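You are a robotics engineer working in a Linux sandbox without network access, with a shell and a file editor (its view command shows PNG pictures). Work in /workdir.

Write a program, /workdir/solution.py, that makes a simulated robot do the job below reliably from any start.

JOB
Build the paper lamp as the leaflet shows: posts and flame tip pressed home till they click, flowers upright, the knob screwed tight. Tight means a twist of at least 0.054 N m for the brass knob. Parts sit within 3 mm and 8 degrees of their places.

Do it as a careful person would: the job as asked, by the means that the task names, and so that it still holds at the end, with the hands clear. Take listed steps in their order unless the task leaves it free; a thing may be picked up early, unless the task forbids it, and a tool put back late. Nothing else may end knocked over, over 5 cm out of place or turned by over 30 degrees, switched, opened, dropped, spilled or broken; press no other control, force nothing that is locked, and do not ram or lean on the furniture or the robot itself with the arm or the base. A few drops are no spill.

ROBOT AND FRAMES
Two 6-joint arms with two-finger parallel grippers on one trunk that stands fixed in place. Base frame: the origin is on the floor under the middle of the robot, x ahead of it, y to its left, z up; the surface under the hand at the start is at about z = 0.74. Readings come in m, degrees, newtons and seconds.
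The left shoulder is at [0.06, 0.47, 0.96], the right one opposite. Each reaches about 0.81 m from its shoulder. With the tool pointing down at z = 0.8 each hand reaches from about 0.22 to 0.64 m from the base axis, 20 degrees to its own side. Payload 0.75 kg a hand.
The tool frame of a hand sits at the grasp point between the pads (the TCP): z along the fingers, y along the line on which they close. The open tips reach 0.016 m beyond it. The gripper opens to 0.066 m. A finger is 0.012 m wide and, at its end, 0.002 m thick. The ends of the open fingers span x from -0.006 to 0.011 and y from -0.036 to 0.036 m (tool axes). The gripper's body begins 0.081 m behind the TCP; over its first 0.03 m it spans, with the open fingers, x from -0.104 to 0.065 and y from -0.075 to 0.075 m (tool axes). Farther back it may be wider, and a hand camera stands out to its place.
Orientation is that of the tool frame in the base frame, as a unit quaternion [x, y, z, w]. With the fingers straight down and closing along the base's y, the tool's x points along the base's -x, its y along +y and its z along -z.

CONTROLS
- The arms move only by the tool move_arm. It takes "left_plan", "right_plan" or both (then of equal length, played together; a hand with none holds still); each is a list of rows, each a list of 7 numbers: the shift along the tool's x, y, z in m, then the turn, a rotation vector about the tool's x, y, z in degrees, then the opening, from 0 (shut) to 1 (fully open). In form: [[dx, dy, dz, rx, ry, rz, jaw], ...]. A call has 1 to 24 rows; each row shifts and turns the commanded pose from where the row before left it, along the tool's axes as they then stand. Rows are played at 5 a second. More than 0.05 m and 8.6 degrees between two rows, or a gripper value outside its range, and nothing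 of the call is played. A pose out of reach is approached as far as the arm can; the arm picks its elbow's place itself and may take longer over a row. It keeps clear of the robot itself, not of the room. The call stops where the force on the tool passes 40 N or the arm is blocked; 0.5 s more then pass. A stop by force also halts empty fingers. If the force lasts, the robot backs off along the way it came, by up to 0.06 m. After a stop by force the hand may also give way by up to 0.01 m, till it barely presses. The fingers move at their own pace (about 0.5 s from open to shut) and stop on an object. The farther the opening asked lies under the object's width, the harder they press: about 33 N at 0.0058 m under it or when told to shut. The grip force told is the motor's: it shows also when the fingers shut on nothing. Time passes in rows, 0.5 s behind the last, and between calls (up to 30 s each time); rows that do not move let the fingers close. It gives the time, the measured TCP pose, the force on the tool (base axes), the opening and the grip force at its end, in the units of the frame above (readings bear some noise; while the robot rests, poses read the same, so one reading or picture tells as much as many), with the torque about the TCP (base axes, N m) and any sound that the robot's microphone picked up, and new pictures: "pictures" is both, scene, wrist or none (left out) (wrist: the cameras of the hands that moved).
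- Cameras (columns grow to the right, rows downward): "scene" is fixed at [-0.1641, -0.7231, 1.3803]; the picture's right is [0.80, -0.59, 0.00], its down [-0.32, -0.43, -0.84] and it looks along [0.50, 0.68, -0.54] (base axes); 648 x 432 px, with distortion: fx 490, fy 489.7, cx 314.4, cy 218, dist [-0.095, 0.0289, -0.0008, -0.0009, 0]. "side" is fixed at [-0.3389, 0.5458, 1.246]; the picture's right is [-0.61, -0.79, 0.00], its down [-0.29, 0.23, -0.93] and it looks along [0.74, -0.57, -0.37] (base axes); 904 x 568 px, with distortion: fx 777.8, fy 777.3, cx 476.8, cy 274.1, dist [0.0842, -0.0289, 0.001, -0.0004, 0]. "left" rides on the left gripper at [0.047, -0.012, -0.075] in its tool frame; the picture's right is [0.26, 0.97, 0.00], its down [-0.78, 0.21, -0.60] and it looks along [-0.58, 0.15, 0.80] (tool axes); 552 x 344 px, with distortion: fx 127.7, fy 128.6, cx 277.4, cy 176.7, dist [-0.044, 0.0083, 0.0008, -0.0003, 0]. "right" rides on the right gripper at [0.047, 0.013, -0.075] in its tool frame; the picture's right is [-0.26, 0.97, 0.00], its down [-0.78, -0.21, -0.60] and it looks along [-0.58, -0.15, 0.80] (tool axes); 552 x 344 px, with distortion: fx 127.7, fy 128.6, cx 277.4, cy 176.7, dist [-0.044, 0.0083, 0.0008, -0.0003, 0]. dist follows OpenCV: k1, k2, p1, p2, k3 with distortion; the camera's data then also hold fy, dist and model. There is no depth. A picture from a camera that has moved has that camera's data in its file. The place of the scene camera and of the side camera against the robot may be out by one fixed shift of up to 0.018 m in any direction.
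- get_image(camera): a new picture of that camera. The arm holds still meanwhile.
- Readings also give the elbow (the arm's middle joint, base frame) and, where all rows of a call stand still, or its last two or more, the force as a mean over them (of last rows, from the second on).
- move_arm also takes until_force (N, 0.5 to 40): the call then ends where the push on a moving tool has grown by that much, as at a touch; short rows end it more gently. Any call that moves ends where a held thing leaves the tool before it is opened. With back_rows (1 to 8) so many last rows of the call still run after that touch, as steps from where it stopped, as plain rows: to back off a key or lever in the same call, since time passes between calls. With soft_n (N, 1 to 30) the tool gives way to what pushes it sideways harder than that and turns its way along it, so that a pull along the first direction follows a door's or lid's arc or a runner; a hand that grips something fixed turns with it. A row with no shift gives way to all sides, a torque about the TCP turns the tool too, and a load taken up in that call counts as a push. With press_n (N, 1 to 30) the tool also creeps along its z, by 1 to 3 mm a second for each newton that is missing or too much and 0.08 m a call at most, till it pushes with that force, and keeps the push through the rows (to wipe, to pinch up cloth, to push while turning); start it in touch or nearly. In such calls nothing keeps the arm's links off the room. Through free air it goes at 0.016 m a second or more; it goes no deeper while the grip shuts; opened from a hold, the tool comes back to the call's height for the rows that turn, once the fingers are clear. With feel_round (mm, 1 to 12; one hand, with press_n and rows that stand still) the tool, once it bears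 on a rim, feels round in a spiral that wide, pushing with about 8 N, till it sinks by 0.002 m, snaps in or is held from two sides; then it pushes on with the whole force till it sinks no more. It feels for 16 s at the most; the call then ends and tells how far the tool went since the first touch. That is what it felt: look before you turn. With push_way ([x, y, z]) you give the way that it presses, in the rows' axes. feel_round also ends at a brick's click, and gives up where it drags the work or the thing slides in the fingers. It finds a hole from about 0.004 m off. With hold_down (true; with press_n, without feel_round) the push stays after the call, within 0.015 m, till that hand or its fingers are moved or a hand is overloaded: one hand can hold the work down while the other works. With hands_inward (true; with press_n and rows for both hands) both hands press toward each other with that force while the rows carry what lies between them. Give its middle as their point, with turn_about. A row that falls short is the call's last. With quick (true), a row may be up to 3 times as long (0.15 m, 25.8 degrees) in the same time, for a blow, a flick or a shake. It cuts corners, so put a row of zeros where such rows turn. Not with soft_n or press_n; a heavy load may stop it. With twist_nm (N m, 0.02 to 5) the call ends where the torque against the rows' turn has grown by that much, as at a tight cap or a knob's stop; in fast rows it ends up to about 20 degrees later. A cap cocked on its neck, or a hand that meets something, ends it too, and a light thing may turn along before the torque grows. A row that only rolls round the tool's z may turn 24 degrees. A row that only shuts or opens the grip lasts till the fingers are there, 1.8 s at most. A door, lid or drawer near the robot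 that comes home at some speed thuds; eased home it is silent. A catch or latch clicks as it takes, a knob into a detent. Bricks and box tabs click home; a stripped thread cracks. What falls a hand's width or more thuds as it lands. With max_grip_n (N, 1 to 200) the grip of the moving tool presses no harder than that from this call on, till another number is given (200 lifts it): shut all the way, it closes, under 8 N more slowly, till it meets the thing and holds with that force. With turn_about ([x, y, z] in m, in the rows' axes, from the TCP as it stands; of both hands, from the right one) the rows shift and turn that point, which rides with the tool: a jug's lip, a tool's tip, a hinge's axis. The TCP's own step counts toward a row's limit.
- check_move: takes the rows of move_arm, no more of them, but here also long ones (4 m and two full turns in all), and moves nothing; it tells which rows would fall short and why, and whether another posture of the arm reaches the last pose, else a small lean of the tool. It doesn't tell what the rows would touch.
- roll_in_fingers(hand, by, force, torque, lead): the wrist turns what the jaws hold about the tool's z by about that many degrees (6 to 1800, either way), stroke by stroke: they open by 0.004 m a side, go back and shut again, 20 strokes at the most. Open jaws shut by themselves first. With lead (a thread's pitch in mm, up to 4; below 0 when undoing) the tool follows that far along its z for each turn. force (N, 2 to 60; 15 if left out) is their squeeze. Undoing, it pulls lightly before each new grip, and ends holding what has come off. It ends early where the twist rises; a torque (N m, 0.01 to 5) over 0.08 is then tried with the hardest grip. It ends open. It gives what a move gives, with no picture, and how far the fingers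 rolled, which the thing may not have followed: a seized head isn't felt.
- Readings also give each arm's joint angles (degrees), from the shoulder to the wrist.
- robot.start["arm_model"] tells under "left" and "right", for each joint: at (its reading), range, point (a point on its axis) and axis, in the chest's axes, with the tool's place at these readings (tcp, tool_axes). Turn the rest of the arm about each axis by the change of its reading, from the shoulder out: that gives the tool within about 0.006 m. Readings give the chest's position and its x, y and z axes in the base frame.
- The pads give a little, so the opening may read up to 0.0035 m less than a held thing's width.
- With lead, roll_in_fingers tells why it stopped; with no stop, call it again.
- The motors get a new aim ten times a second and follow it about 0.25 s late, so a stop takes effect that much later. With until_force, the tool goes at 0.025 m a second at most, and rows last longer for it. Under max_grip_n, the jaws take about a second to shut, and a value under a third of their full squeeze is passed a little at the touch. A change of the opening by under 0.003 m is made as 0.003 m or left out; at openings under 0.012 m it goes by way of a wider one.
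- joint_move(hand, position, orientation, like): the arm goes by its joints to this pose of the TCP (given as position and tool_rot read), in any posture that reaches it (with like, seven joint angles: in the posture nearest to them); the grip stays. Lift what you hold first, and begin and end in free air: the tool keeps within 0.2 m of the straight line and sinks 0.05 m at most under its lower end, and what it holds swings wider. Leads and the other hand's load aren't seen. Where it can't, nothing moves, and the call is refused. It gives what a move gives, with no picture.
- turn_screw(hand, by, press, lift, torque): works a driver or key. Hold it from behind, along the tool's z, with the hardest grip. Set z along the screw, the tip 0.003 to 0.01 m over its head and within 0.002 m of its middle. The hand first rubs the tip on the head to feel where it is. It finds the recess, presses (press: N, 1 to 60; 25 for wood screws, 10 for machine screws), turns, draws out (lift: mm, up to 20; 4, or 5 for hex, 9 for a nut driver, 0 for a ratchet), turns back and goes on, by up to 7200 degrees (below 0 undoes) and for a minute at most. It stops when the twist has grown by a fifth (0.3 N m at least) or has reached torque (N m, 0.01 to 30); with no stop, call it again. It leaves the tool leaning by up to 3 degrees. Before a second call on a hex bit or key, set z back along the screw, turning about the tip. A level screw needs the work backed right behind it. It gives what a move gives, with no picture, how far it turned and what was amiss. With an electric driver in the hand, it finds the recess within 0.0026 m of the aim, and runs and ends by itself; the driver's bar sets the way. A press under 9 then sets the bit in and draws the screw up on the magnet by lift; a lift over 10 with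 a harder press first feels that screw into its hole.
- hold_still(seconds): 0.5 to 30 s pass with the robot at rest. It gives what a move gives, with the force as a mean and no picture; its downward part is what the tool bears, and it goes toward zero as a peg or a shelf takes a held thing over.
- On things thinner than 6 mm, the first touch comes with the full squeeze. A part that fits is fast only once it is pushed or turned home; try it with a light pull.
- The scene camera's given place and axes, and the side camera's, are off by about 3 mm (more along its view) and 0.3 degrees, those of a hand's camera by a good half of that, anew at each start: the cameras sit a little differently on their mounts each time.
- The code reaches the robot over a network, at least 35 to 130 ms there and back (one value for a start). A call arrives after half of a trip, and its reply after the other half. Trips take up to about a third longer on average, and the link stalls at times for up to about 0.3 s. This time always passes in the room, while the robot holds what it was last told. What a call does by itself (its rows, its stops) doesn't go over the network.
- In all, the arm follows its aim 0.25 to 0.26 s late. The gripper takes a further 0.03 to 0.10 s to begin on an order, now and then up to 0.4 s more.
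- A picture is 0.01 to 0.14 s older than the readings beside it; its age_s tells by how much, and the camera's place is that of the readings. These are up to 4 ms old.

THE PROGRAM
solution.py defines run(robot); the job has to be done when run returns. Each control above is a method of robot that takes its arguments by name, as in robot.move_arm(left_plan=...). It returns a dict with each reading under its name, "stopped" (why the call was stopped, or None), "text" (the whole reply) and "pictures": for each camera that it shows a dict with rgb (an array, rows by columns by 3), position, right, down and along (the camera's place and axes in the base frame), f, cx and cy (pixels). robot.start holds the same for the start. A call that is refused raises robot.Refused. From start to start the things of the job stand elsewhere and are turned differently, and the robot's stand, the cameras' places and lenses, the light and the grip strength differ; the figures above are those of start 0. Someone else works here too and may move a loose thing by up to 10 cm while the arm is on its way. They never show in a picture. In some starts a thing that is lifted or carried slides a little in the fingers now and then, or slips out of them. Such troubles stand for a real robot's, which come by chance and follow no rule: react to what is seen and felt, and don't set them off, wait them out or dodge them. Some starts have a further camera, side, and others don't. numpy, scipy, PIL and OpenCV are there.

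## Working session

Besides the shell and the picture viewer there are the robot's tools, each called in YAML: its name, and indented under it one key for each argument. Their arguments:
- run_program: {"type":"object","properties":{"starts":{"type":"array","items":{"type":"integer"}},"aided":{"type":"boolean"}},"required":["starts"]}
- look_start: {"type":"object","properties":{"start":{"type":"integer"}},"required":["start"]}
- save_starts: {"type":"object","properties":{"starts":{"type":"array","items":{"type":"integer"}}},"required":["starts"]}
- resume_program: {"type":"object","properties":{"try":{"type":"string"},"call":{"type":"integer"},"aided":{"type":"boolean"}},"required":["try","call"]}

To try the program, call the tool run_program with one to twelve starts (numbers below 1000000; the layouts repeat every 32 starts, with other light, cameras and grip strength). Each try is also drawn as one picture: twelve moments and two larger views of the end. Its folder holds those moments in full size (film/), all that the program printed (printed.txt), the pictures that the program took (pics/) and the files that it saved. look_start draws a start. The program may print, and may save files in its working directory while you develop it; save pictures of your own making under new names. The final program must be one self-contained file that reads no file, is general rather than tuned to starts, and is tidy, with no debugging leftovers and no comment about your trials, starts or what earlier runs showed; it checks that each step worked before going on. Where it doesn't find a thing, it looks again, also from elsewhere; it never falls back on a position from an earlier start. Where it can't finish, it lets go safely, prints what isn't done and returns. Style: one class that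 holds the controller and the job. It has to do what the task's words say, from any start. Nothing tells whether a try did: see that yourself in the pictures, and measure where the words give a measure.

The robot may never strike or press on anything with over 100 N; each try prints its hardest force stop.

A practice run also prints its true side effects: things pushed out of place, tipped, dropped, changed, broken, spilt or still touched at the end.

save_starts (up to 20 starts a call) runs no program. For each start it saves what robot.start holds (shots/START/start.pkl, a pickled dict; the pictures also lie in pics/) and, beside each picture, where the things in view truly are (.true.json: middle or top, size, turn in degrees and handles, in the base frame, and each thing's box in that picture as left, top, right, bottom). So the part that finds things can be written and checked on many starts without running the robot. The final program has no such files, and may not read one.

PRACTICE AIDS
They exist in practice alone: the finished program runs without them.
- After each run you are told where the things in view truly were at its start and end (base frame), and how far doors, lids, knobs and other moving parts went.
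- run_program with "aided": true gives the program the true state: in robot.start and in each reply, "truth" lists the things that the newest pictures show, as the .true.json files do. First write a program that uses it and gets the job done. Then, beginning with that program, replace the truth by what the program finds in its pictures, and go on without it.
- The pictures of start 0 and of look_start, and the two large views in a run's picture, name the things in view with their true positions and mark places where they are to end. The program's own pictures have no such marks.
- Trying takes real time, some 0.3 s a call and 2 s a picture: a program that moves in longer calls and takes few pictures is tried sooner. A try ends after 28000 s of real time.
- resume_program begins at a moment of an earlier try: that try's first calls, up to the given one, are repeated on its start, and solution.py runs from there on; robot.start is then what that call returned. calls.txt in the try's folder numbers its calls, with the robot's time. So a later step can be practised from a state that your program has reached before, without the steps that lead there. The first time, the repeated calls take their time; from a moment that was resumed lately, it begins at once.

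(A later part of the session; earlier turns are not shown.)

View /workdir/pics/a.png

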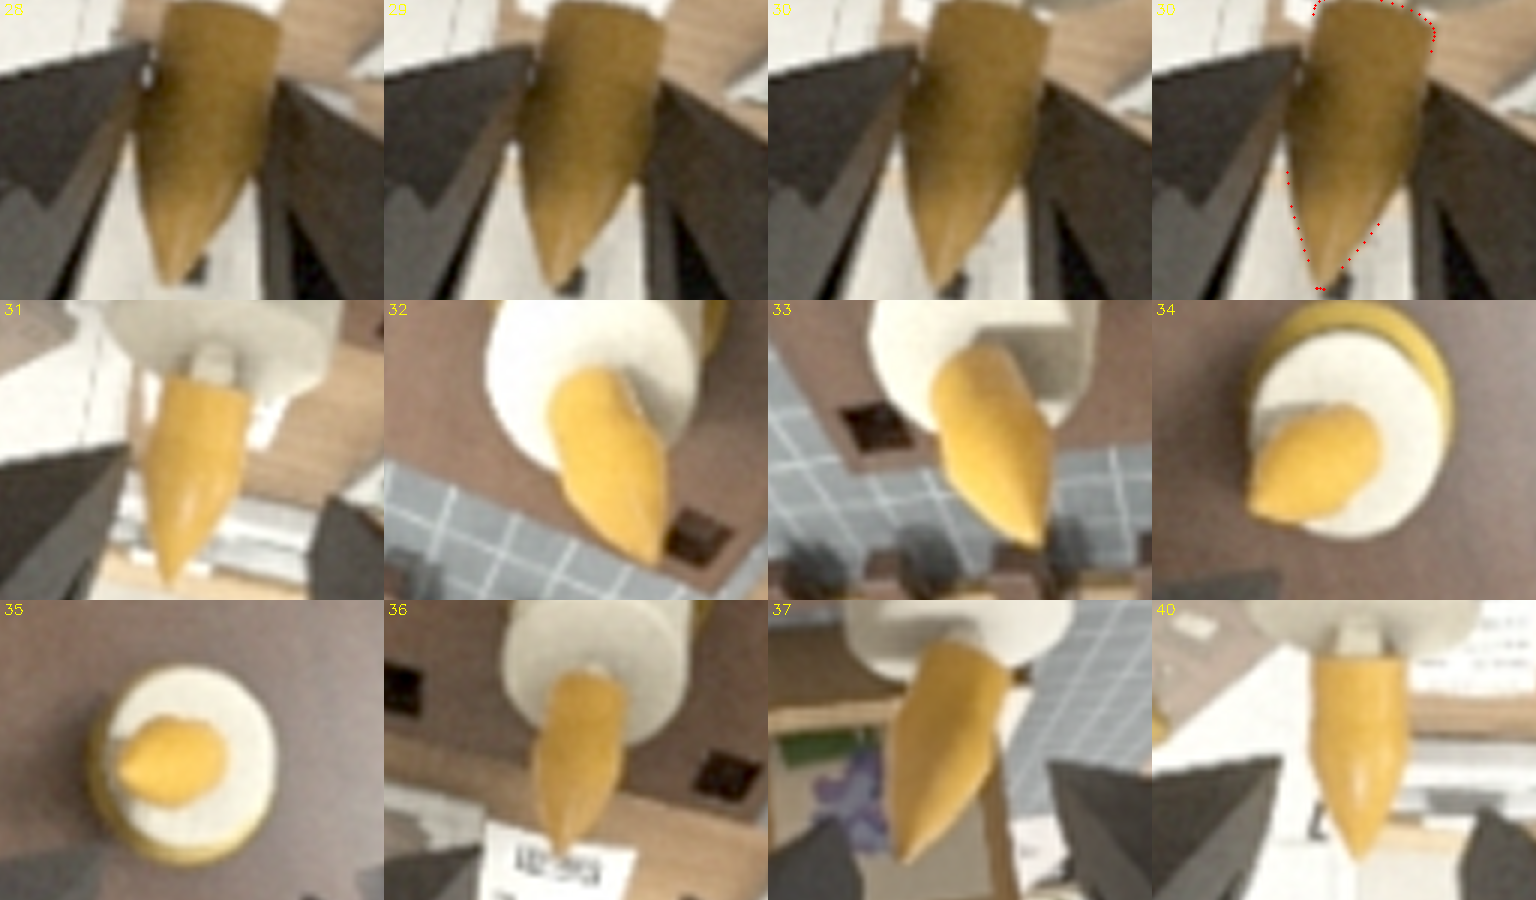

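```bash
cd /workdir && f() { cut -c9-150 | sed 's/  */ /g' | grep -v " look " ; }; echo 16; sed -n '/SAVED 04/,/SAVED 05/p' runs/030_start16/log.txt | f | grep -v "lamp \|grip " | sed 's/\] \[.*/]/' | awk 'NR<22 || /TROUBLE|route|in \[|snap/'; sed -n '/SAVED 08/,$p' runs/030_start16/log.txt | f | head -50
```

```text
16
#178] SAVED 04 178
#178] route post 1 2.19 right right 45.0 45.0
#184] take post 1 0.86 505 [ 0.55 -0.12 -0.06]
#187] gripped 0.0153 26.4 [-0.01 0.78 0.44]
#196] lower [-2.20 2.27 2.24]
#199] lower [-0.62 2.43 1.04]
#200] slide [ 0.22 4.92 15.14]
#201] slide [-7.73 9.66 14.79]
#203] slide [-16.75 14.86 14.71]
#205] slide [-21.95 17.23 14.48]
#209] lower [-0.62 -2.55 -4.47]
#212] lower [ 0.69 2.12 3.20]
#213] slide [ 0.44 2.35 10.00]
#217] lower [-0.69 0.35 -4.43]
#220] lower [ 0.12 1.87 2.78]
#221] slide [ 1.48 2.80 12.45]
#222] slide [-0.48 1.57 12.90]
#223] slide [-1.27 3.56 12.27]
#224] slide [-1.42 3.85 12.26]
#228] lower [-1.03 0.37 -4.32]
#231] lower [ 1.11 1.45 2.82]
#326] TROUBLE the post 1 does not find its seat
#382] in [ 0.92 -0.75 0.56]
#387] !! move_arm None ['heard: snap']
#533] SAVED 08 533
#533] route pane 2 0.81 left left 33.0 33.0
#537] take pane 2 0.77 326 [ 0.06 0.18 -0.08]
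#540] gripped 0.0024 26.1 [ 1.09 -1.21 0.35]
#542] grip 0.8 0.8 [ 0.63 0.41 0.10]
#545] lamp 0.81 1236 [ -0.68 0.04 747.95] 0.53 [ 0.11 0.15 0.84 0.53 0.54 0.14]
#545] grip 0.64 0.68 [-0.21 -0.91 -0.04]
#550] lamp 0.82 1214 [ -0.63 -0.03 747.94] 0.6 [ 0.11 0.15 0.84 0.53 0.53 0.13]
#551] watcher 0.69 1220 [-0.27 -0.26 -1.09]
#551] swing 0.64 322 [-2.04 -8.17 3.85]
#551] grip 0.59 0.7 [-1.22 -0.45 -0.26]
#554] lamp 0.79 986 [ -0.51 0.50 748.00] 0.57 [ 0.13 0.17 0.82 0.61 0.57 0.15]
#555] watcher 0.69 1221 [-0.19 -0.82 -1.19]
#555] swing 0.51 247 [-9.89 -5.94 4.56]
#555] grip 0.53 0.62 [-5.68 -0.28 -0.55]
#559] lamp 0.77 877 [ -0.49 0.99 748.07] 0.57 [ 0.21 0.16 0.79 0.76 0.64 0.36]
#560] watcher 0.7 1236 [-0.20 -1.22 -1.34]
#560] swing 0.61 304 [-16.05 -7.43 8.82]
#560] grip 0.41 0.64 SLID [-13.87 -0.35 -7.91]
#564] lamp 0.8 887 [ -0.84 0.79 748.11] 0.53 [ 0.20 0.17 0.78 0.76 0.61 0.35]
#565] watcher 0.71 1242 [ 0.06 -1.18 -1.31]
#565] swing 0.58 291 [ 4.30 -1.70 -2.42]
#565] grip 0.69 0.69 [-2.94 2.49 -0.16]
#569] lamp 0.8 666 [ -0.69 0.92 748.07] 0.51 [ 0.24 0.20 0.75 0.85 0.68 0.45]
#570] watcher 0.69 1219 [-0.08 -1.20 -1.17]
#570] swing 0.65 375 [-4.91 -7.45 2.66]
#570] grip 0.65 0.68 [-1.66 -0.62 -0.46]
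#572] near [13.97 -3.56 13.30] -0.57 [ 0.00 0.00 0.00]
#576] lamp 0.85 666 [ -0.34 0.88 748.03] 0.43 [ 0.25 0.22 0.76 0.88 0.67 0.46]
#577] watcher 0.7 1237 [-0.38 -1.16 -1.14]
#577] swing 0.46 241 [-19.25 -2.24 8.87]
#577] grip 0.44 0.59 [-3.19 0.20 -0.21]
#581] lamp 0.84 582 [ -0.66 1.24 747.96] 0.84 [ 0.28 0.31 0.75 0.95 0.69 0.56]
#582] watcher 0.69 1222 [-0.02 -1.43 -1.19]
#582] swing 0.49 284 [-24.37 -6.17 11.94]
#582] grip 0.45 0.63 [-3.55 -0.31 -0.39]
#584] near [ 7.19 2.54 12.74] -0.3 [-1.20 0.90 0.00]
#588] lamp 0.87 543 [ -0.95 1.07 748.09] 1.06 [ 0.29 0.32 0.72 0.95 0.73 0.57]
#589] watcher 0.68 1203 [ 0.41 -1.11 -1.59]
#589] swing 0.54 289 [-38.56 -4.61 17.88]
#589] grip 0.39 0.59 [-6.98 -3.08 -0.81]
#593] lamp 0.87 421 [ -1.01 1.02 747.98] 1.27 [ 0.28 0.33 0.68 0.96 0.80 0.55]
#594] watcher 0.68 1201 [ 0.56 -1.19 -1.58]
#594] swing 0.54 300 [-25.40 -6.58 12.00]
#594] grip 0.44 0.63 [-7.18 0.46 -0.59]
#598] lamp 0.91 326 [ -0.92 1.16 747.90] 1.28 [ 0.27 0.32 0.66 0.95 0.87 0.52]
#599] watcher 0.69 1214 [ 0.59 -1.22 -1.49]
#599] swing 0.65 341 [-21.65 -6.69 10.17]
#599] grip 0.46 0.67 [-3.29 -0.74 -0.61]
#603] lamp 0.88 264 [ -1.15 1.02 747.82] 1.35 [ 0.26 0.32 0.67 0.95 0.89 0.49]
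```

```bash
cd /workdir && f() { cut -c9-150 | sed 's/  */ /g' | grep -v " look " ; }; echo 19; grep -B12 -A8 "passed its limit" runs/030_start19/log.txt | f | head -24; echo 17; sed -n '/SAVED 03/,/route post/p' runs/030_start17/log.txt | f; sed -n '/SAVED 12/,$p' runs/030_start17/log.txt | f | head -12; echo 7; grep -B3 "left the tool;" runs/030_start7/log.txt | f | cut -c1-80
```

```text
19
#366] lower [ 7.77 -5.31 20.73] [-16.5, -14.3, 26.9]
#368] slide [ 5.91 -5.08 30.92] [-17.8, -15.5, 28.4]
#370] slide [ 6.39 -5.18 30.71] [-5.8, -9.0, 26.1]
#372] slide [ 6.84 -5.11 30.12] [-1.6, -7.0, 25.7]
#374] slide [ 7.33 -4.84 29.85] [-5.9, -9.6, 28.7]
#375] lamp 0.54 25 [ 1.14 -0.09 747.85] -1.6 [ 0.25 0.23 0.65 0.93 0.98 1.00]
#375] grip 0.78 0.78 [-0.35 -0.42 -0.06]
#378] lower [ 9.42 -5.46 13.13] [-11.3, -9.7, 18.8]
#379] lamp 0.62 32 [ 0.68 0.15 748.04] -1.6 [ 0.19 0.17 0.46 0.91 0.98 1.00]
#379] grip 0.76 0.76 [-0.43 -0.47 0.02]
#381] !! move_arm stopped in row 9 (right hand): the force on the tool passed its limit at 40 N (the readings are from after the stop); the
#381] TROUBLE the right arm stopped: stopped in row 9 (right hand): the force on the tool passed its limit at 40 N (the readings are from a
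#396] swing 0.95 420 [-2.08 -0.52 2.62]
#396] grip 0.92 0.92 [ 0.21 -0.45 -0.45]
#400] take post 3 0.98 533 [ 1.02 0.60 -0.17]
#406] gripped 0.0151 25.8 [ 0.51 -0.28 -1.08]
17
#139] SAVED 03 139
#139] sites [ 9.70 6.91 11.25 32.77 5.79 5.81 6.10 5.85 5.17 5.11]
#147] confirm knob 0.76 0.88 [ 0.99 -0.18 -1.01]
#153] take candle 0.98 125 [-0.17 0.39 0.06]
#156] gripped 0.0365 23.0 [ 0.19 1.43 -0.19]
#159] lamp 0.73 392 [-20.83 6.24 747.94] 1.83 [ 0.02 0.02 0.25 0.73 0.70 0.05]
#159] drag [-1.09 -0.85 0.72]
#162] lamp 0.67 359 [-43.18 12.60 747.90] 1.37 [ 0.02 0.02 0.24 0.72 0.71 0.05]
#162] drag [-0.99 -0.92 1.17]
#165] lamp 0.78 415 [-67.34 23.10 748.00] 3.67 [ 0.02 0.02 0.23 0.76 0.67 0.05]
#165] drag [-1.01 -1.03 0.09]
#168] lamp 0.75 395 [-83.92 31.50 748.48] 6.9 [ 0.02 0.02 0.24 0.76 0.66 0.05]
#168] drag [-0.90 -1.22 0.53]
#172] lamp 0.9 657 [-83.05 31.59 747.69] 6.87 [ 0.05 0.06 0.31 0.70 0.61 0.12]
#172] route post 1 0.56 right right 55.0 55.0
#625] SAVED 12 625
#625] TROUBLE the knob is out of reach
#625] TROUBLE the knob is out of reach
#625] TROUBLE the knob is out of reach
#625] TROUBLE the knob is out of reach
#625] TROUBLE the knob is out of reach
#625] TROUBLE the knob is out of reach
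#625] GAVE UP the knob is out of reach Traceback (most recent call last):
solution.py", line 2108, in run
ot globals().get('RESUME'): j.build()
 ~~~~~~~^^
solution.py", line 2014, in build
7
#584] take lid 0.93 533 [-0.03 0.27 -0.39]
#587] gripped 0.0151 32.5 [ 1.25 0.51 0.50]
#588] !! move_arm stopped in row 3 (right hand): the held thing left the tool; t
#588] TROUBLE the right arm stopped: stopped in row 3 (right hand): the held thi

#601] take lid 0.91 520 [ 0.10 0.51 -0.18]
#604] gripped 0.0151 33.7 [ 0.97 -0.65 0.48]
#605] !! move_arm stopped in row 3 (right hand): the held thing left the tool; t
#605] TROUBLE the right arm stopped: stopped in row 3 (right hand): the held thi
```

```bash
cd /workdir && ls && wc -l src/*.py && cat src/10_head.py src/57_holds.py src/60_arm.py
```

```text
build.py
dev
lg.sh
mont.py
old
pics
runs
shots
solution.py
src
start0
sub.py
summ.py
    51 src/10_head.py
   123 src/20_geom.py
   149 src/30_camera.py
   243 src/40_shape.py
    80 src/50_parts.py
   115 src/55_find.py
    50 src/57_holds.py
   286 src/60_arm.py
   108 src/70_see.py
   314 src/80_handle.py
   322 src/82_insert.py
   186 src/85_job.py
    11 src/90_run.py
  2038 total
"""Builds the paper lamp of the leaflet with two soft-jointed arms.

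The hand cameras find their true poses on the grid of the craft board, which
calibrates the arms. Parts are found by fitting edge models to the pictures.
The right arm assembles; the left arm feeds it and watches the insertions.
"""
import contextlib
import functools
import itertools
from types import SimpleNamespace as Record

import cv2
import numpy as np
from scipy.spatial import ConvexHull
from scipy.spatial.distance import cdist
from scipy.spatial.transform import Rotation

rad, deg, norm = np.radians, np.degrees, np.linalg.norm
X, Y, Z = np.eye(3)

# The arms (m, rad, N m / rad).
SHOULDER = {"left": np.array([0.06, 0.47, 0.96]), "right": np.array([0.06, -0.47, 0.96])}
MIRROR = {"left": -1.0, "right": 1.0}
UPPER_ARM, FOREARM, HAND = 0.30585, 0.3, 0.1997
ELBOW_BEND = np.arctan2(0.05955, 0.3)
JOINT_LOW = rad([-170, -100, 22, -170, -100, -170])
JOINT_HIGH = rad([170, 68, 170, 170, 120, 170])
STIFFNESS = np.array([43.0, 265.0, 227.0, 78.0, 37.0, 10.4])
LINK_WEIGHTS = 9.81 * np.array([0.8, 0.85, 0.9])
SAG = rad([0.0, -0.138, -0.108, -0.556, -0.357, 0.0])
DEAD_BAND = rad([0.146, 0.177, 0.43, 0.176, 0.207, 0.184])
BAND_GROWTH = rad([0.0, 0.086, 0.0, 0.1, 0.04, 0.0])
FULL_OPENING = 0.066
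PADS = np.array([0.004, 0.0, 0.011])  # where the fingers bear on a part, in the tool frame
MODEL_SCATTER = np.diag(np.r_[[0.0006] * 3, rad([0.15] * 3)] ** 2)

# A finger, from its inner tip's plane outward: two convex bodies and its outline as the hand camera sees it.
FINGER_BODIES = [1e-3 * np.array(corners) for corners in (
    [(x, y, 16) for x in (-0.6, 9.3) for y in (0, 1.6)]
    + [(20.4, 21, -35), (23, 5, -40), (-23.7, 6.3, -50), (-20, 6, -59), (-22, 25, -59), (24, 25, -59)],
    [(x, y, z) for x, z in ((22, -42), (28.5, -47.5), (31, -54), (20, -82), (-20, -82), (-20, -58)) for y in (5.5, 26)])]
FINGER_OUTLINE = 1e-3 * np.array([[(-2.4, 0.5, 10.7), (-22.5, 6.0, -46.7)], [(2, 0, 16), (7, 0, 16)],
                                  [(9.6, 2.2, 14.5), (14.3, 10.3, -7)]])

# The board's frame has the base frame's axes and heights; its origin is under the lamp base's place on the mat.
DESK_Z, MAT_Z, GRID = 0.74, 0.748, 0.02
MAT_MIDDLE, MAT_HALF = np.array([-0.035, 0.0]), np.array([0.12, 0.44])
DESK_EDGE = -0.19
BLOOM = 0.3  # how far, in pixels, bright areas may spread over their edges
SURVEY = {"right": [(-0.07, -0.1), (-0.06, -0.3), (-0.03, -0.4), (-0.02, -0.15), (-0.1, 0.0)],
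          "left": [(-0.1, 0.15), (-0.1, 0.33), (0.0, 0.36), (-0.1, 0.2), (-0.1, 0.03)]}


# How each part is handled. A hold is a tool pose in the part's frame, listed with how much it is disliked.

def hold(point, tilt, depth):
    """The fingers lean by tilt degrees toward the part's x and reach past the point by depth."""
    return tool_pose(point, 0, tilt) @ pose([-0.004, 0, depth - 0.016])


def handling(width, play, count, holds, lift=0.03, **seating):
    """A way to hold a part: its width there, the room for each open finger, how many turns of it are alike."""
    spins = [pose((0, 0, 0), turn(Z * 2 * np.pi * k / count)) for k in range(count)]
    return Record(width=width, opening=width + 2 * play, spins=spins, holds=holds, lift=lift, **seating)


# A part meets the rim of its seat at one height over its place, is inside at another, and is let go by a third.
HANDLING = {
    "candle": handling(0.038, 0.009, 18, [(abs(t - 35) / 30, hold((0, 0, 0.027), t, 0.009)) for t in (0, 15, 30, 45, 60)],
                       rim=0.0065, inside=0.0035, rest=0.0, free=0.0, lean=4, lead=0.0012),
    "flame": handling(0.017, 0.0045, 24,
                      [(abs(abs(t) - 52) / 25 + 0.5 * (t < 0) + (depth < 0.003), hold((0, 0, 0.012), t, depth))
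                       for depth, tilts in ((0.0045, (35, 50, 65, 78, 95, 120)), (0.0022, (60, 90)))
                       for t in (*tilts, *np.negative(tilts))],
                      rim=0.0085, inside=0.0095, rest=0.006, free=0.0, lean=0, lead=0.0),
    "post": handling(0.016, 0.006, 4, [(abs(t - 55) / 20, hold((0, 0, 0.07), t, 0.005)) for t in (45, 55, 65, 75, 90)],
                     rim=SOCKET_DEPTH, inside=SOCKET_DEPTH - 0.003, rest=0.003, free=0.0, lean=6, lead=0.0017),
    "pane": handling(0.004, 0.007, 2,
                     [(abs(t - 25) / 20, hold((-0.015, 0, 0.118), t, 0.005)) for t in (22, 33, 45, 60)], 0.04,
                     rim=0.132, free=0.025),
    "lid": handling(0.016, 0.005, 4, [(abs(t - 15) / 20, hold((-0.024, 0, 0.0065), t, 0.003)) for t in (0, 15, 30, 45)],
                    rim=0.01, inside=0.007, rest=0.0, free=0.0, lean=0, lead=0.0),
    "knob": handling(0.028, 0.007, 18, [(abs(t) / 30 + 0.5 * (t < 0), hold((0, 0, 0.016), t, 0.007))
                                        for t in (0, 20, 35, 50, 65, 85, -20, -35, -50, -65, -85)],
                     rim=0.01, inside=0.0083, rest=0.007, free=0.0, lean=0, lead=0.0006)}
PRESSING = {
    "post": handling(0.008, 0.009, 4, [(t / 30, hold((0, 0, POST_TOP + 0.0045 + t / 13000), t, 0)) for t in range(0, 76, 15)]),
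    "flame": handling(0.014, 0.006, 18, [(t / 30, hold((0, 0, 0.024), t, 0.003)) for t in range(0, 76, 15)])}
PASSING = {
    "post": handling(0.016, 0.006, 4, [(0, hold((0, 0, 0.12), 60, 0.005)), (0.5, hold((0, 0, 0.12), 80, 0.005))]),
    "pane": handling(0.004, 0.007, 2, [(0, hold((-0.031, 0, 0.123), 60, 0.005)), (1, hold((-0.039, 0, 0.11), 80, 0.005))], 0.04)}
ENDWISE = {"flame": handling(0.035, 0.005, 36, [(1, pose(Z * 0.0175, turn(X * rad(a))) @ hold((0, 0, 0), 0, 0.004))
                                                for a in (-90, 90)])}
SEATS = {"candle": [pose(Z * BASE_TOP)],
         "flame": [pose(Z * (BASE_TOP + 0.0418))],
         "post": [pose([*CORNERS[k], BASE_TOP - SOCKET_DEPTH]) for k in (0, 3, 2, 1)],
         "pane": [pose((0, 0, 0), turn(Z * rad(a))) @ pose([0, 0.05, BASE_TOP]) for a in (0, 270, 180, 90)],
         "lid": [pose(Z * 0.154)],
         "knob": [pose(Z * 0.164)]}
PITCH, TIGHT, SCREWING_GRIP = 0.001, 0.054, 14.0
FINISHED = make_shape([prism(0.132, (0, 0.165)), cylinder(0.006, (0, 0.174))])


class Stuck(Exception):
    """A step cannot be done from here."""


class Unreachable(Stuck):
    """The robot would not play a move; nothing of it was sent."""


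class LampBuilder:
    """The controller of both arms and the job. All poses are in the board's frame."""

    def __init__(self, robot):
        self.robot, self.reply, self.random = robot, robot.start, np.random.default_rng(0)
        self.left, self.right = self.arms = [self.make_arm(side) for side in ("left", "right")]
        self.take_readings(robot.start)
        for arm in self.arms:
            self.lose_command(arm)
        self.board, self.things, self.lamp, self.twists = make_thing("board", BOARD, np.eye(4)), [], [], []

    def other(self, arm):
        return self.left if arm is self.right else self.right

    # Calibration: from the motors' readings to the true poses of the camera and the fingers.

    def make_arm(self, side):
        start = self.robot.start
        read = pose(start[side + "_position"], Rotation.from_quat(start[side + "_tool_rot"]).as_matrix())
        mount = inverse(read) @ make_view(start["pictures"][side]).pose
        spread = np.r_[rad([1.5, 1, 1, 3, 2, 1]), [0.003] * 3, rad([0.5] * 3), 0.03, 0.03, 0.005]
        return Record(side=side, mount=mount, eye=mount.copy(), errors=np.zeros(15), covariance=np.diag(spread ** 2),
                      anchor=None, grey=np.full(3, 128.0), masks={}, jaw=1.0, held=None, grip=None,
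                      way=HANDLING["candle"])

    @staticmethod
    def model_camera(arm, q):
        tool = chain(arm.side, q + arm.errors[:6])[0]
        return shifted(tool @ pose(arm.errors[6:9], turn(arm.errors[9:12])) @ arm.mount, arm.errors[12:])

    def model_slope(self, arm, q):
        """How the camera moves with each error: joint offsets, the tool's offset, the robot's place."""
        tool, camera = chain(arm.side, q + arm.errors[:6])[0], self.model_camera(arm, q)
        axes, lever = tool[:3, :3], camera[:3, 3] - arm.errors[12:] - tool[:3, 3]
        slope = np.zeros((6, 15))
        slope[:, :6] = jacobian(arm.side, q + arm.errors[:6], tool[:3, 3] + lever)
        slope[:3, 6:9], slope[:3, 9:12], slope[3:, 9:12] = axes, np.cross(axes.T, lever).T, axes
        slope[:3, 12:] = np.eye(3)
        return slope

    def camera_at(self, arm, q):
        """The model's camera pose, corrected by the last sighting as far as that was near."""
        camera = self.model_camera(arm, q)
        if arm.anchor is None:
            return camera
        return twisted(camera, arm.anchor[1] * np.exp(-(norm(q - arm.anchor[0]) / 0.5) ** 2))

    def tool(self, arm, q=None):
        return self.camera_at(arm, arm.q if q is None else q) @ inverse(arm.eye)

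    def solve(self, arm, tool):
        """The joint readings at which the fingers truly have this pose, or None."""
        ideal = tool @ arm.eye @ inverse(pose(arm.errors[6:9], turn(arm.errors[9:12])) @ arm.mount)
        ideal = shifted(ideal, -arm.errors[12:])
        for _ in range(2):
            q = joints_for(arm.side, ideal)
            if q is None:
                return None
            q = q - arm.errors[:6]
            if not ((q > JOINT_LOW) & (q < JOINT_HIGH)).all():
                return None
            if arm.anchor is None or norm(q - arm.anchor[0]) > 1:
                break
            ideal = twisted(ideal, twist_between(self.tool(arm, q), tool))
        return q

    def learn(self, arm, fit):
        """Adds a true camera pose to the arm's calibration."""
        q, noise = arm.q.copy(), np.linalg.inv(fit.information + np.eye(6))
        slope, miss = self.model_slope(arm, q), twist_between(self.model_camera(arm, q), fit.pose)
        gain = arm.covariance @ slope.T @ np.linalg.inv(slope @ arm.covariance @ slope.T + MODEL_SCATTER + noise)
        arm.errors = arm.errors + gain @ miss
        arm.covariance = arm.covariance - gain @ slope @ arm.covariance + np.eye(15) * 4e-9
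        miss = twist_between(self.model_camera(arm, q), fit.pose)
        arm.anchor = (q, MODEL_SCATTER @ np.linalg.solve(MODEL_SCATTER + noise, miss))

    def listen(self, reply):
        """Puts a click in a reply down to the part in the hand."""
        if any(line.startswith("heard") and ("snap" in line or "click" in line) for line in reply["text"].splitlines()):
            for arm in self.arms:
                if arm.held is not None and self.gap_round(arm.held, arm.held.pose, self.lamp) < 0.005:
                    arm.held.clicked = True
        return reply

    def take_readings(self, reply):
        self.reply = reply
        for arm in self.arms:
            read = pose(reply[arm.side + "_position"], Rotation.from_quat(reply[arm.side + "_tool_rot"]).as_matrix())
            arm.q = joints_near(arm.side, rad(np.delete(reply[arm.side + "_joint angles"], 2)), read, (1e4, 1e3))
            arm.width, arm.squeeze = reply[arm.side + "_width"], reply[arm.side + "_finger_force"]
            self.carry_along(arm)
        self.listen(reply)

    def carry_along(self, arm):
        if arm.held is not None:
            arm.held.pose = self.tool(arm) @ arm.grip

    # Motion: joint paths with the friction's dead band added, sent as rows.

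    @staticmethod
    def lose_command(arm):
        """The robot has set the commanded pose itself: it lies somewhere near the readings."""
        arm.aim = arm.q + dead_band(arm.side, arm.q)[0]
        slope = jacobian(arm.side, arm.q, SHOULDER[arm.side])
        arm.doubt = slope @ slope.T * rad(1.0) ** 2 + np.eye(6) * 1e-5

    @staticmethod
    def track_command(arm, way, moved):
        """Corrects the commanded pose as it is kept here, from where a free move came to rest."""
        middle, half = dead_band(arm.side, arm.q)
        miss = arm.q + middle + way * moved * half - arm.aim
        slope = np.linalg.pinv(jacobian(arm.side, arm.q, SHOULDER[arm.side]))
        at_tool = np.linalg.pinv(jacobian(arm.side, arm.q))
        noise = at_tool @ MODEL_SCATTER @ at_tool.T + np.diag(np.where(moved, rad(0.06), 3 * half) ** 2)
        arm.doubt = arm.doubt + np.diag([3e-8] * 3 + [1e-7] * 3)
        if miss @ np.linalg.solve(slope @ arm.doubt @ slope.T + noise, miss) > 40:
            arm.doubt = arm.doubt + np.diag([4e-6] * 3 + [2e-5] * 3)
        gain = arm.doubt @ slope.T @ np.linalg.inv(slope @ arm.doubt @ slope.T + noise)
        arm.aim, arm.doubt = arm.aim + slope @ gain @ miss, arm.doubt - gain @ slope @ arm.doubt

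    def send(self, arm, aims, opening=None, **options):
        """Plays commanded joint angles, at least a row for each."""
        arm.jaw = arm.jaw if opening is None else float(np.clip(opening / FULL_OPENING, 0, 1))
        rows, last, path = [], chain(arm.side, arm.aim)[0], []
        for begin, end in zip([arm.aim, *aims], aims):
            rates = np.array([jacobian(arm.side, q) @ (end - begin) for q in np.linspace(begin, end, 4)])
            count = int(max(norm(rates[:, :3], axis=1).max() / 0.044, deg(norm(rates[:, 3:], axis=1).max()) / 7.6)) + 1
            for q in np.linspace(begin, end, count + 1)[1:]:
                here = chain(arm.side, q)[0]
                step, last = twist_between(np.eye(4), inverse(last) @ here), here
                rows.append([*map(float, step[:3]), *map(float, deg(step[3:])), arm.jaw])
                path.append(q)
        for first in range(0, len(rows), 24):
            plan = {arm.side + "_plan": rows[first:first + 24]}
            if len(rows) > 5 and "fall short" in self.robot.check_move(**plan)["text"]:
                raise Unreachable("the %s arm would fall short" % arm.side)
            self.take_readings(self.robot.move_arm(**plan, **options))
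            arm.aim = path[first:first + 24][-1]
            if self.reply["stopped"] or "out of reach" in self.reply["text"]:
                self.lose_command(arm)
                raise Stuck("the %s arm stopped: %s" % (arm.side, self.reply["stopped"] or "out of reach"))
            if self.emptied(arm):
                raise Stuck("the %s has slipped out of the fingers" % arm.held.name)

    @staticmethod
    def emptied(arm):
        return arm.held is not None and arm.width < 0.4 * arm.gauge

    def follow(self, arm, path, opening=None, push=None, free=True, **options):
        """Moves through joint readings, leading each joint by its friction; push adds a force (N) at the TCP."""
        aims, last, way, travel = [], arm.q, np.zeros(6), np.zeros(6)
        for q in path:
            moving = np.abs(q - last) > rad(0.05)
            travel = np.where(moving, np.where(np.sign(q - last) == way, travel, 0) + np.abs(q - last), travel)
            way, last = np.where(moving, np.sign(q - last), way), np.where(moving, q, last)
            middle, half = dead_band(arm.side, q)
            aims.append(q + middle + way * half)
            if push is not None:
                torque = jacobian(arm.side, q)[:3].T @ push
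                aims[-1] += torque / STIFFNESS + (way == 0) * np.clip(torque / STIFFNESS, -half, half)
        self.send(arm, aims, opening, **options)
        if free and push is None:
            self.track_command(arm, way, travel > rad(0.3))

    def creep(self, arm, tools, free=True):
        """Follows near tool poses closely: each joint first backs up, so that its friction lies on a known side."""
        path = self.through(arm, tools)
        way, (middle, half) = np.where(path[-1] < path[0], -1, 1), dead_band(arm.side, path[0])
        self.send(arm, [path[0] + middle - way * (half + rad(0.25))] * 3 + [q + middle + way * half for q in path])
        if free:
            self.track_command(arm, way, np.full(6, True))

    def through(self, arm, tools):
        path = [self.solve(arm, tool) for tool in tools]
        if any(q is None for q in path):
            raise Stuck("a pose is out of reach")
        return path

    def line(self, arm, goal, step=0.02):
        """Joint readings along the straight line to a tool pose."""
        start = self.tool(arm)
        twist = twist_between(start, goal)
        count = int(max(norm(twist[:3]), norm(twist[3:]) * 0.2) / step) + 1
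        return self.through(arm, [twisted(start, twist * k / count) for k in range(1, count + 1)])

    def glide(self, arm, goal, step=0.02, **options):
        self.follow(arm, self.line(arm, goal, step), **options)

    def settle(self, arm, goal, tolerance=0.001, tries=4, point=(0, 0, 0)):
        """Moves until the readings put a point of the tool frame within the tolerance of its goal."""
        for _ in range(tries):
            if norm(apply(self.tool(arm), point) - apply(goal, point)) < tolerance:
                return
            self.glide(arm, goal)

    def set_opening(self, arm, opening, **options):
        self.send(arm, [arm.aim], opening, **options)

    # Keeping clear of things.

    def spheres(self, arm, q, opening, loaded=True):
        tool, origins = self.tool(arm, q), chain(arm.side, q + arm.errors[:6])[2] + arm.errors[12:]
        local = hand_spheres(round(opening, 3))
        if loaded and arm.held is not None:
            points = arm.held.shape.skin
            local = np.vstack([local, np.c_[apply(arm.grip, points), np.zeros(len(points))]])
        forearm = np.c_[np.linspace(origins[2], origins[3], 7), np.full(7, 0.04)]
        return np.vstack([np.c_[apply(tool, local[:, :3]), local[:, 3]], forearm])

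    def clearance(self, arm, path, opening=None, ignore=(), alone=False):
        """For each joint reading of a path, the gap between the arm with its load and all else."""
        opening = max(arm.width, arm.jaw * FULL_OPENING) if opening is None else opening
        loaded = not any(arm.held is skipped for skipped in ignore)
        balls = np.array([self.spheres(arm, q, opening, loaded) for q in path])
        own = balls[..., :3] - arm.errors[12:]
        upper = np.array([chain(arm.side, q)[2][2] for q in path])[:, None] - SHOULDER[arm.side]
        along = np.clip(((own - SHOULDER[arm.side]) * upper).sum(-1) / UPPER_ARM ** 2, 0, 1)
        gaps = norm(own - SHOULDER[arm.side] - along[..., None] * upper, axis=-1) - 0.06
        gaps[:, -7:] = 1
        gaps = np.minimum.reduce([gaps, distance(ROOM, balls[..., :3]), distance(TRUNK, own),
                                  distance(PEDESTAL, own - SHOULDER[arm.side])])
        for thing in (self.board, *self.things):
            if thing.pose is not None and not any(thing is skipped for skipped in (arm.held, *ignore)):
                gaps = np.minimum(gaps, distance(thing.shape, apply(inverse(thing.pose), balls[..., :3])))
        if not alone:
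            other = self.other(arm)
            theirs = self.spheres(other, other.q, other.width)
            apart = cdist(balls[..., :3].reshape(-1, 3), theirs[:, :3]) - theirs[:, 3]
            gaps = np.minimum(gaps, apart.min(1).reshape(gaps.shape))
        return (gaps - balls[..., 3]).min(1)

    @staticmethod
    def comfort(q):
        """How far, in degrees, a posture is from a straight elbow, a straight wrist and the joints' ends."""
        return deg(min(q[2] - rad(25), q[4] - rad(12), rad(158) - q[2], *(JOINT_HIGH - q), *(q - JOINT_LOW)[[0, 1, 3, 5]]))

    def travel(self, arm, goal, margin=0.02):
        """Goes to joint readings by the shortest found way that keeps clear of things."""
        ends = np.array([self.tool(arm, q)[:3, 3] for q in (arm.q, goal)])
        end_gaps = self.clearance(arm, [arm.q, goal])

        def passable(begin, end):
            path = np.linspace(begin, end, int(np.abs(end - begin) @ [0.6, 0.6, 0.5, 0.2, 0.25, 0.15] / 0.025) + 2)
            away = cdist([self.tool(arm, q)[:3, 3] for q in path], ends)
            need = np.minimum(margin, (np.minimum(0.7 * end_gaps, end_gaps - 0.002) + 0.15 * away).min(1))
            return all((self.clearance(arm, path[k::3]) > need[k::3]).all() for k in range(min(3, len(path))))

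        def routes():
            """Ways through postures that are tried out from both ends, mostly backward and upward."""
            if passable(arm.q, goal):
                yield [arm.q, goal]
            trees = [[[arm.q]], [[goal]]]
            for attempt in range(400):
                mine, theirs = trees[attempt % 2], trees[1 - attempt % 2]
                route = mine[self.random.integers(len(mine)) if self.random.random() < attempt / 60 else 0]
                back, up = self.random.uniform(0.2, 1, 2) * [0.06, 0.15] * min(1.3, 0.4 + attempt / 15)
                via = self.solve(arm, shifted(self.tool(arm, route[-1]) @ pose(-Z * back), Z * up))
                if via is None or self.comfort(via) < 3 or (attempt > 10 and self.random.random() < 0.5):
                    via = route[-1] + (theirs[0][0] - route[-1]) * self.random.uniform(0, attempt / 400, 6)
                    via += self.random.normal(size=6) * min(attempt, 40) * 0.005 - np.array([0, 3, 1.5, 0, 0, 0]) * up
                if self.comfort(via) > 3 and passable(route[-1], via):
                    mine.append([*route, via])
                    for rest in sorted(theirs, key=lambda each: norm(each[-1] - via))[:3]:
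                        if passable(via, rest[-1]):
                            yield (mine[-1] + rest[::-1])[::1 - 2 * (attempt % 2)]

        for stops in itertools.islice(routes(), 12):
            ease = goal + (stops[-2] - goal) * min(0.5, rad(2) / max(np.abs(stops[-2] - goal).max(), 1e-9))
            with contextlib.suppress(Unreachable):
                return self.follow(arm, [*stops[1:-1], ease, goal])
        raise Stuck("there is no free way for the %s arm" % arm.side)

    def park(self, arm):
        q = joints_for(arm.side, tool_pose([0.24, -0.42 * MIRROR[arm.side], 1.06]))
        if np.abs(q - arm.q).max() > rad(5):
            self.travel(arm, q)
```

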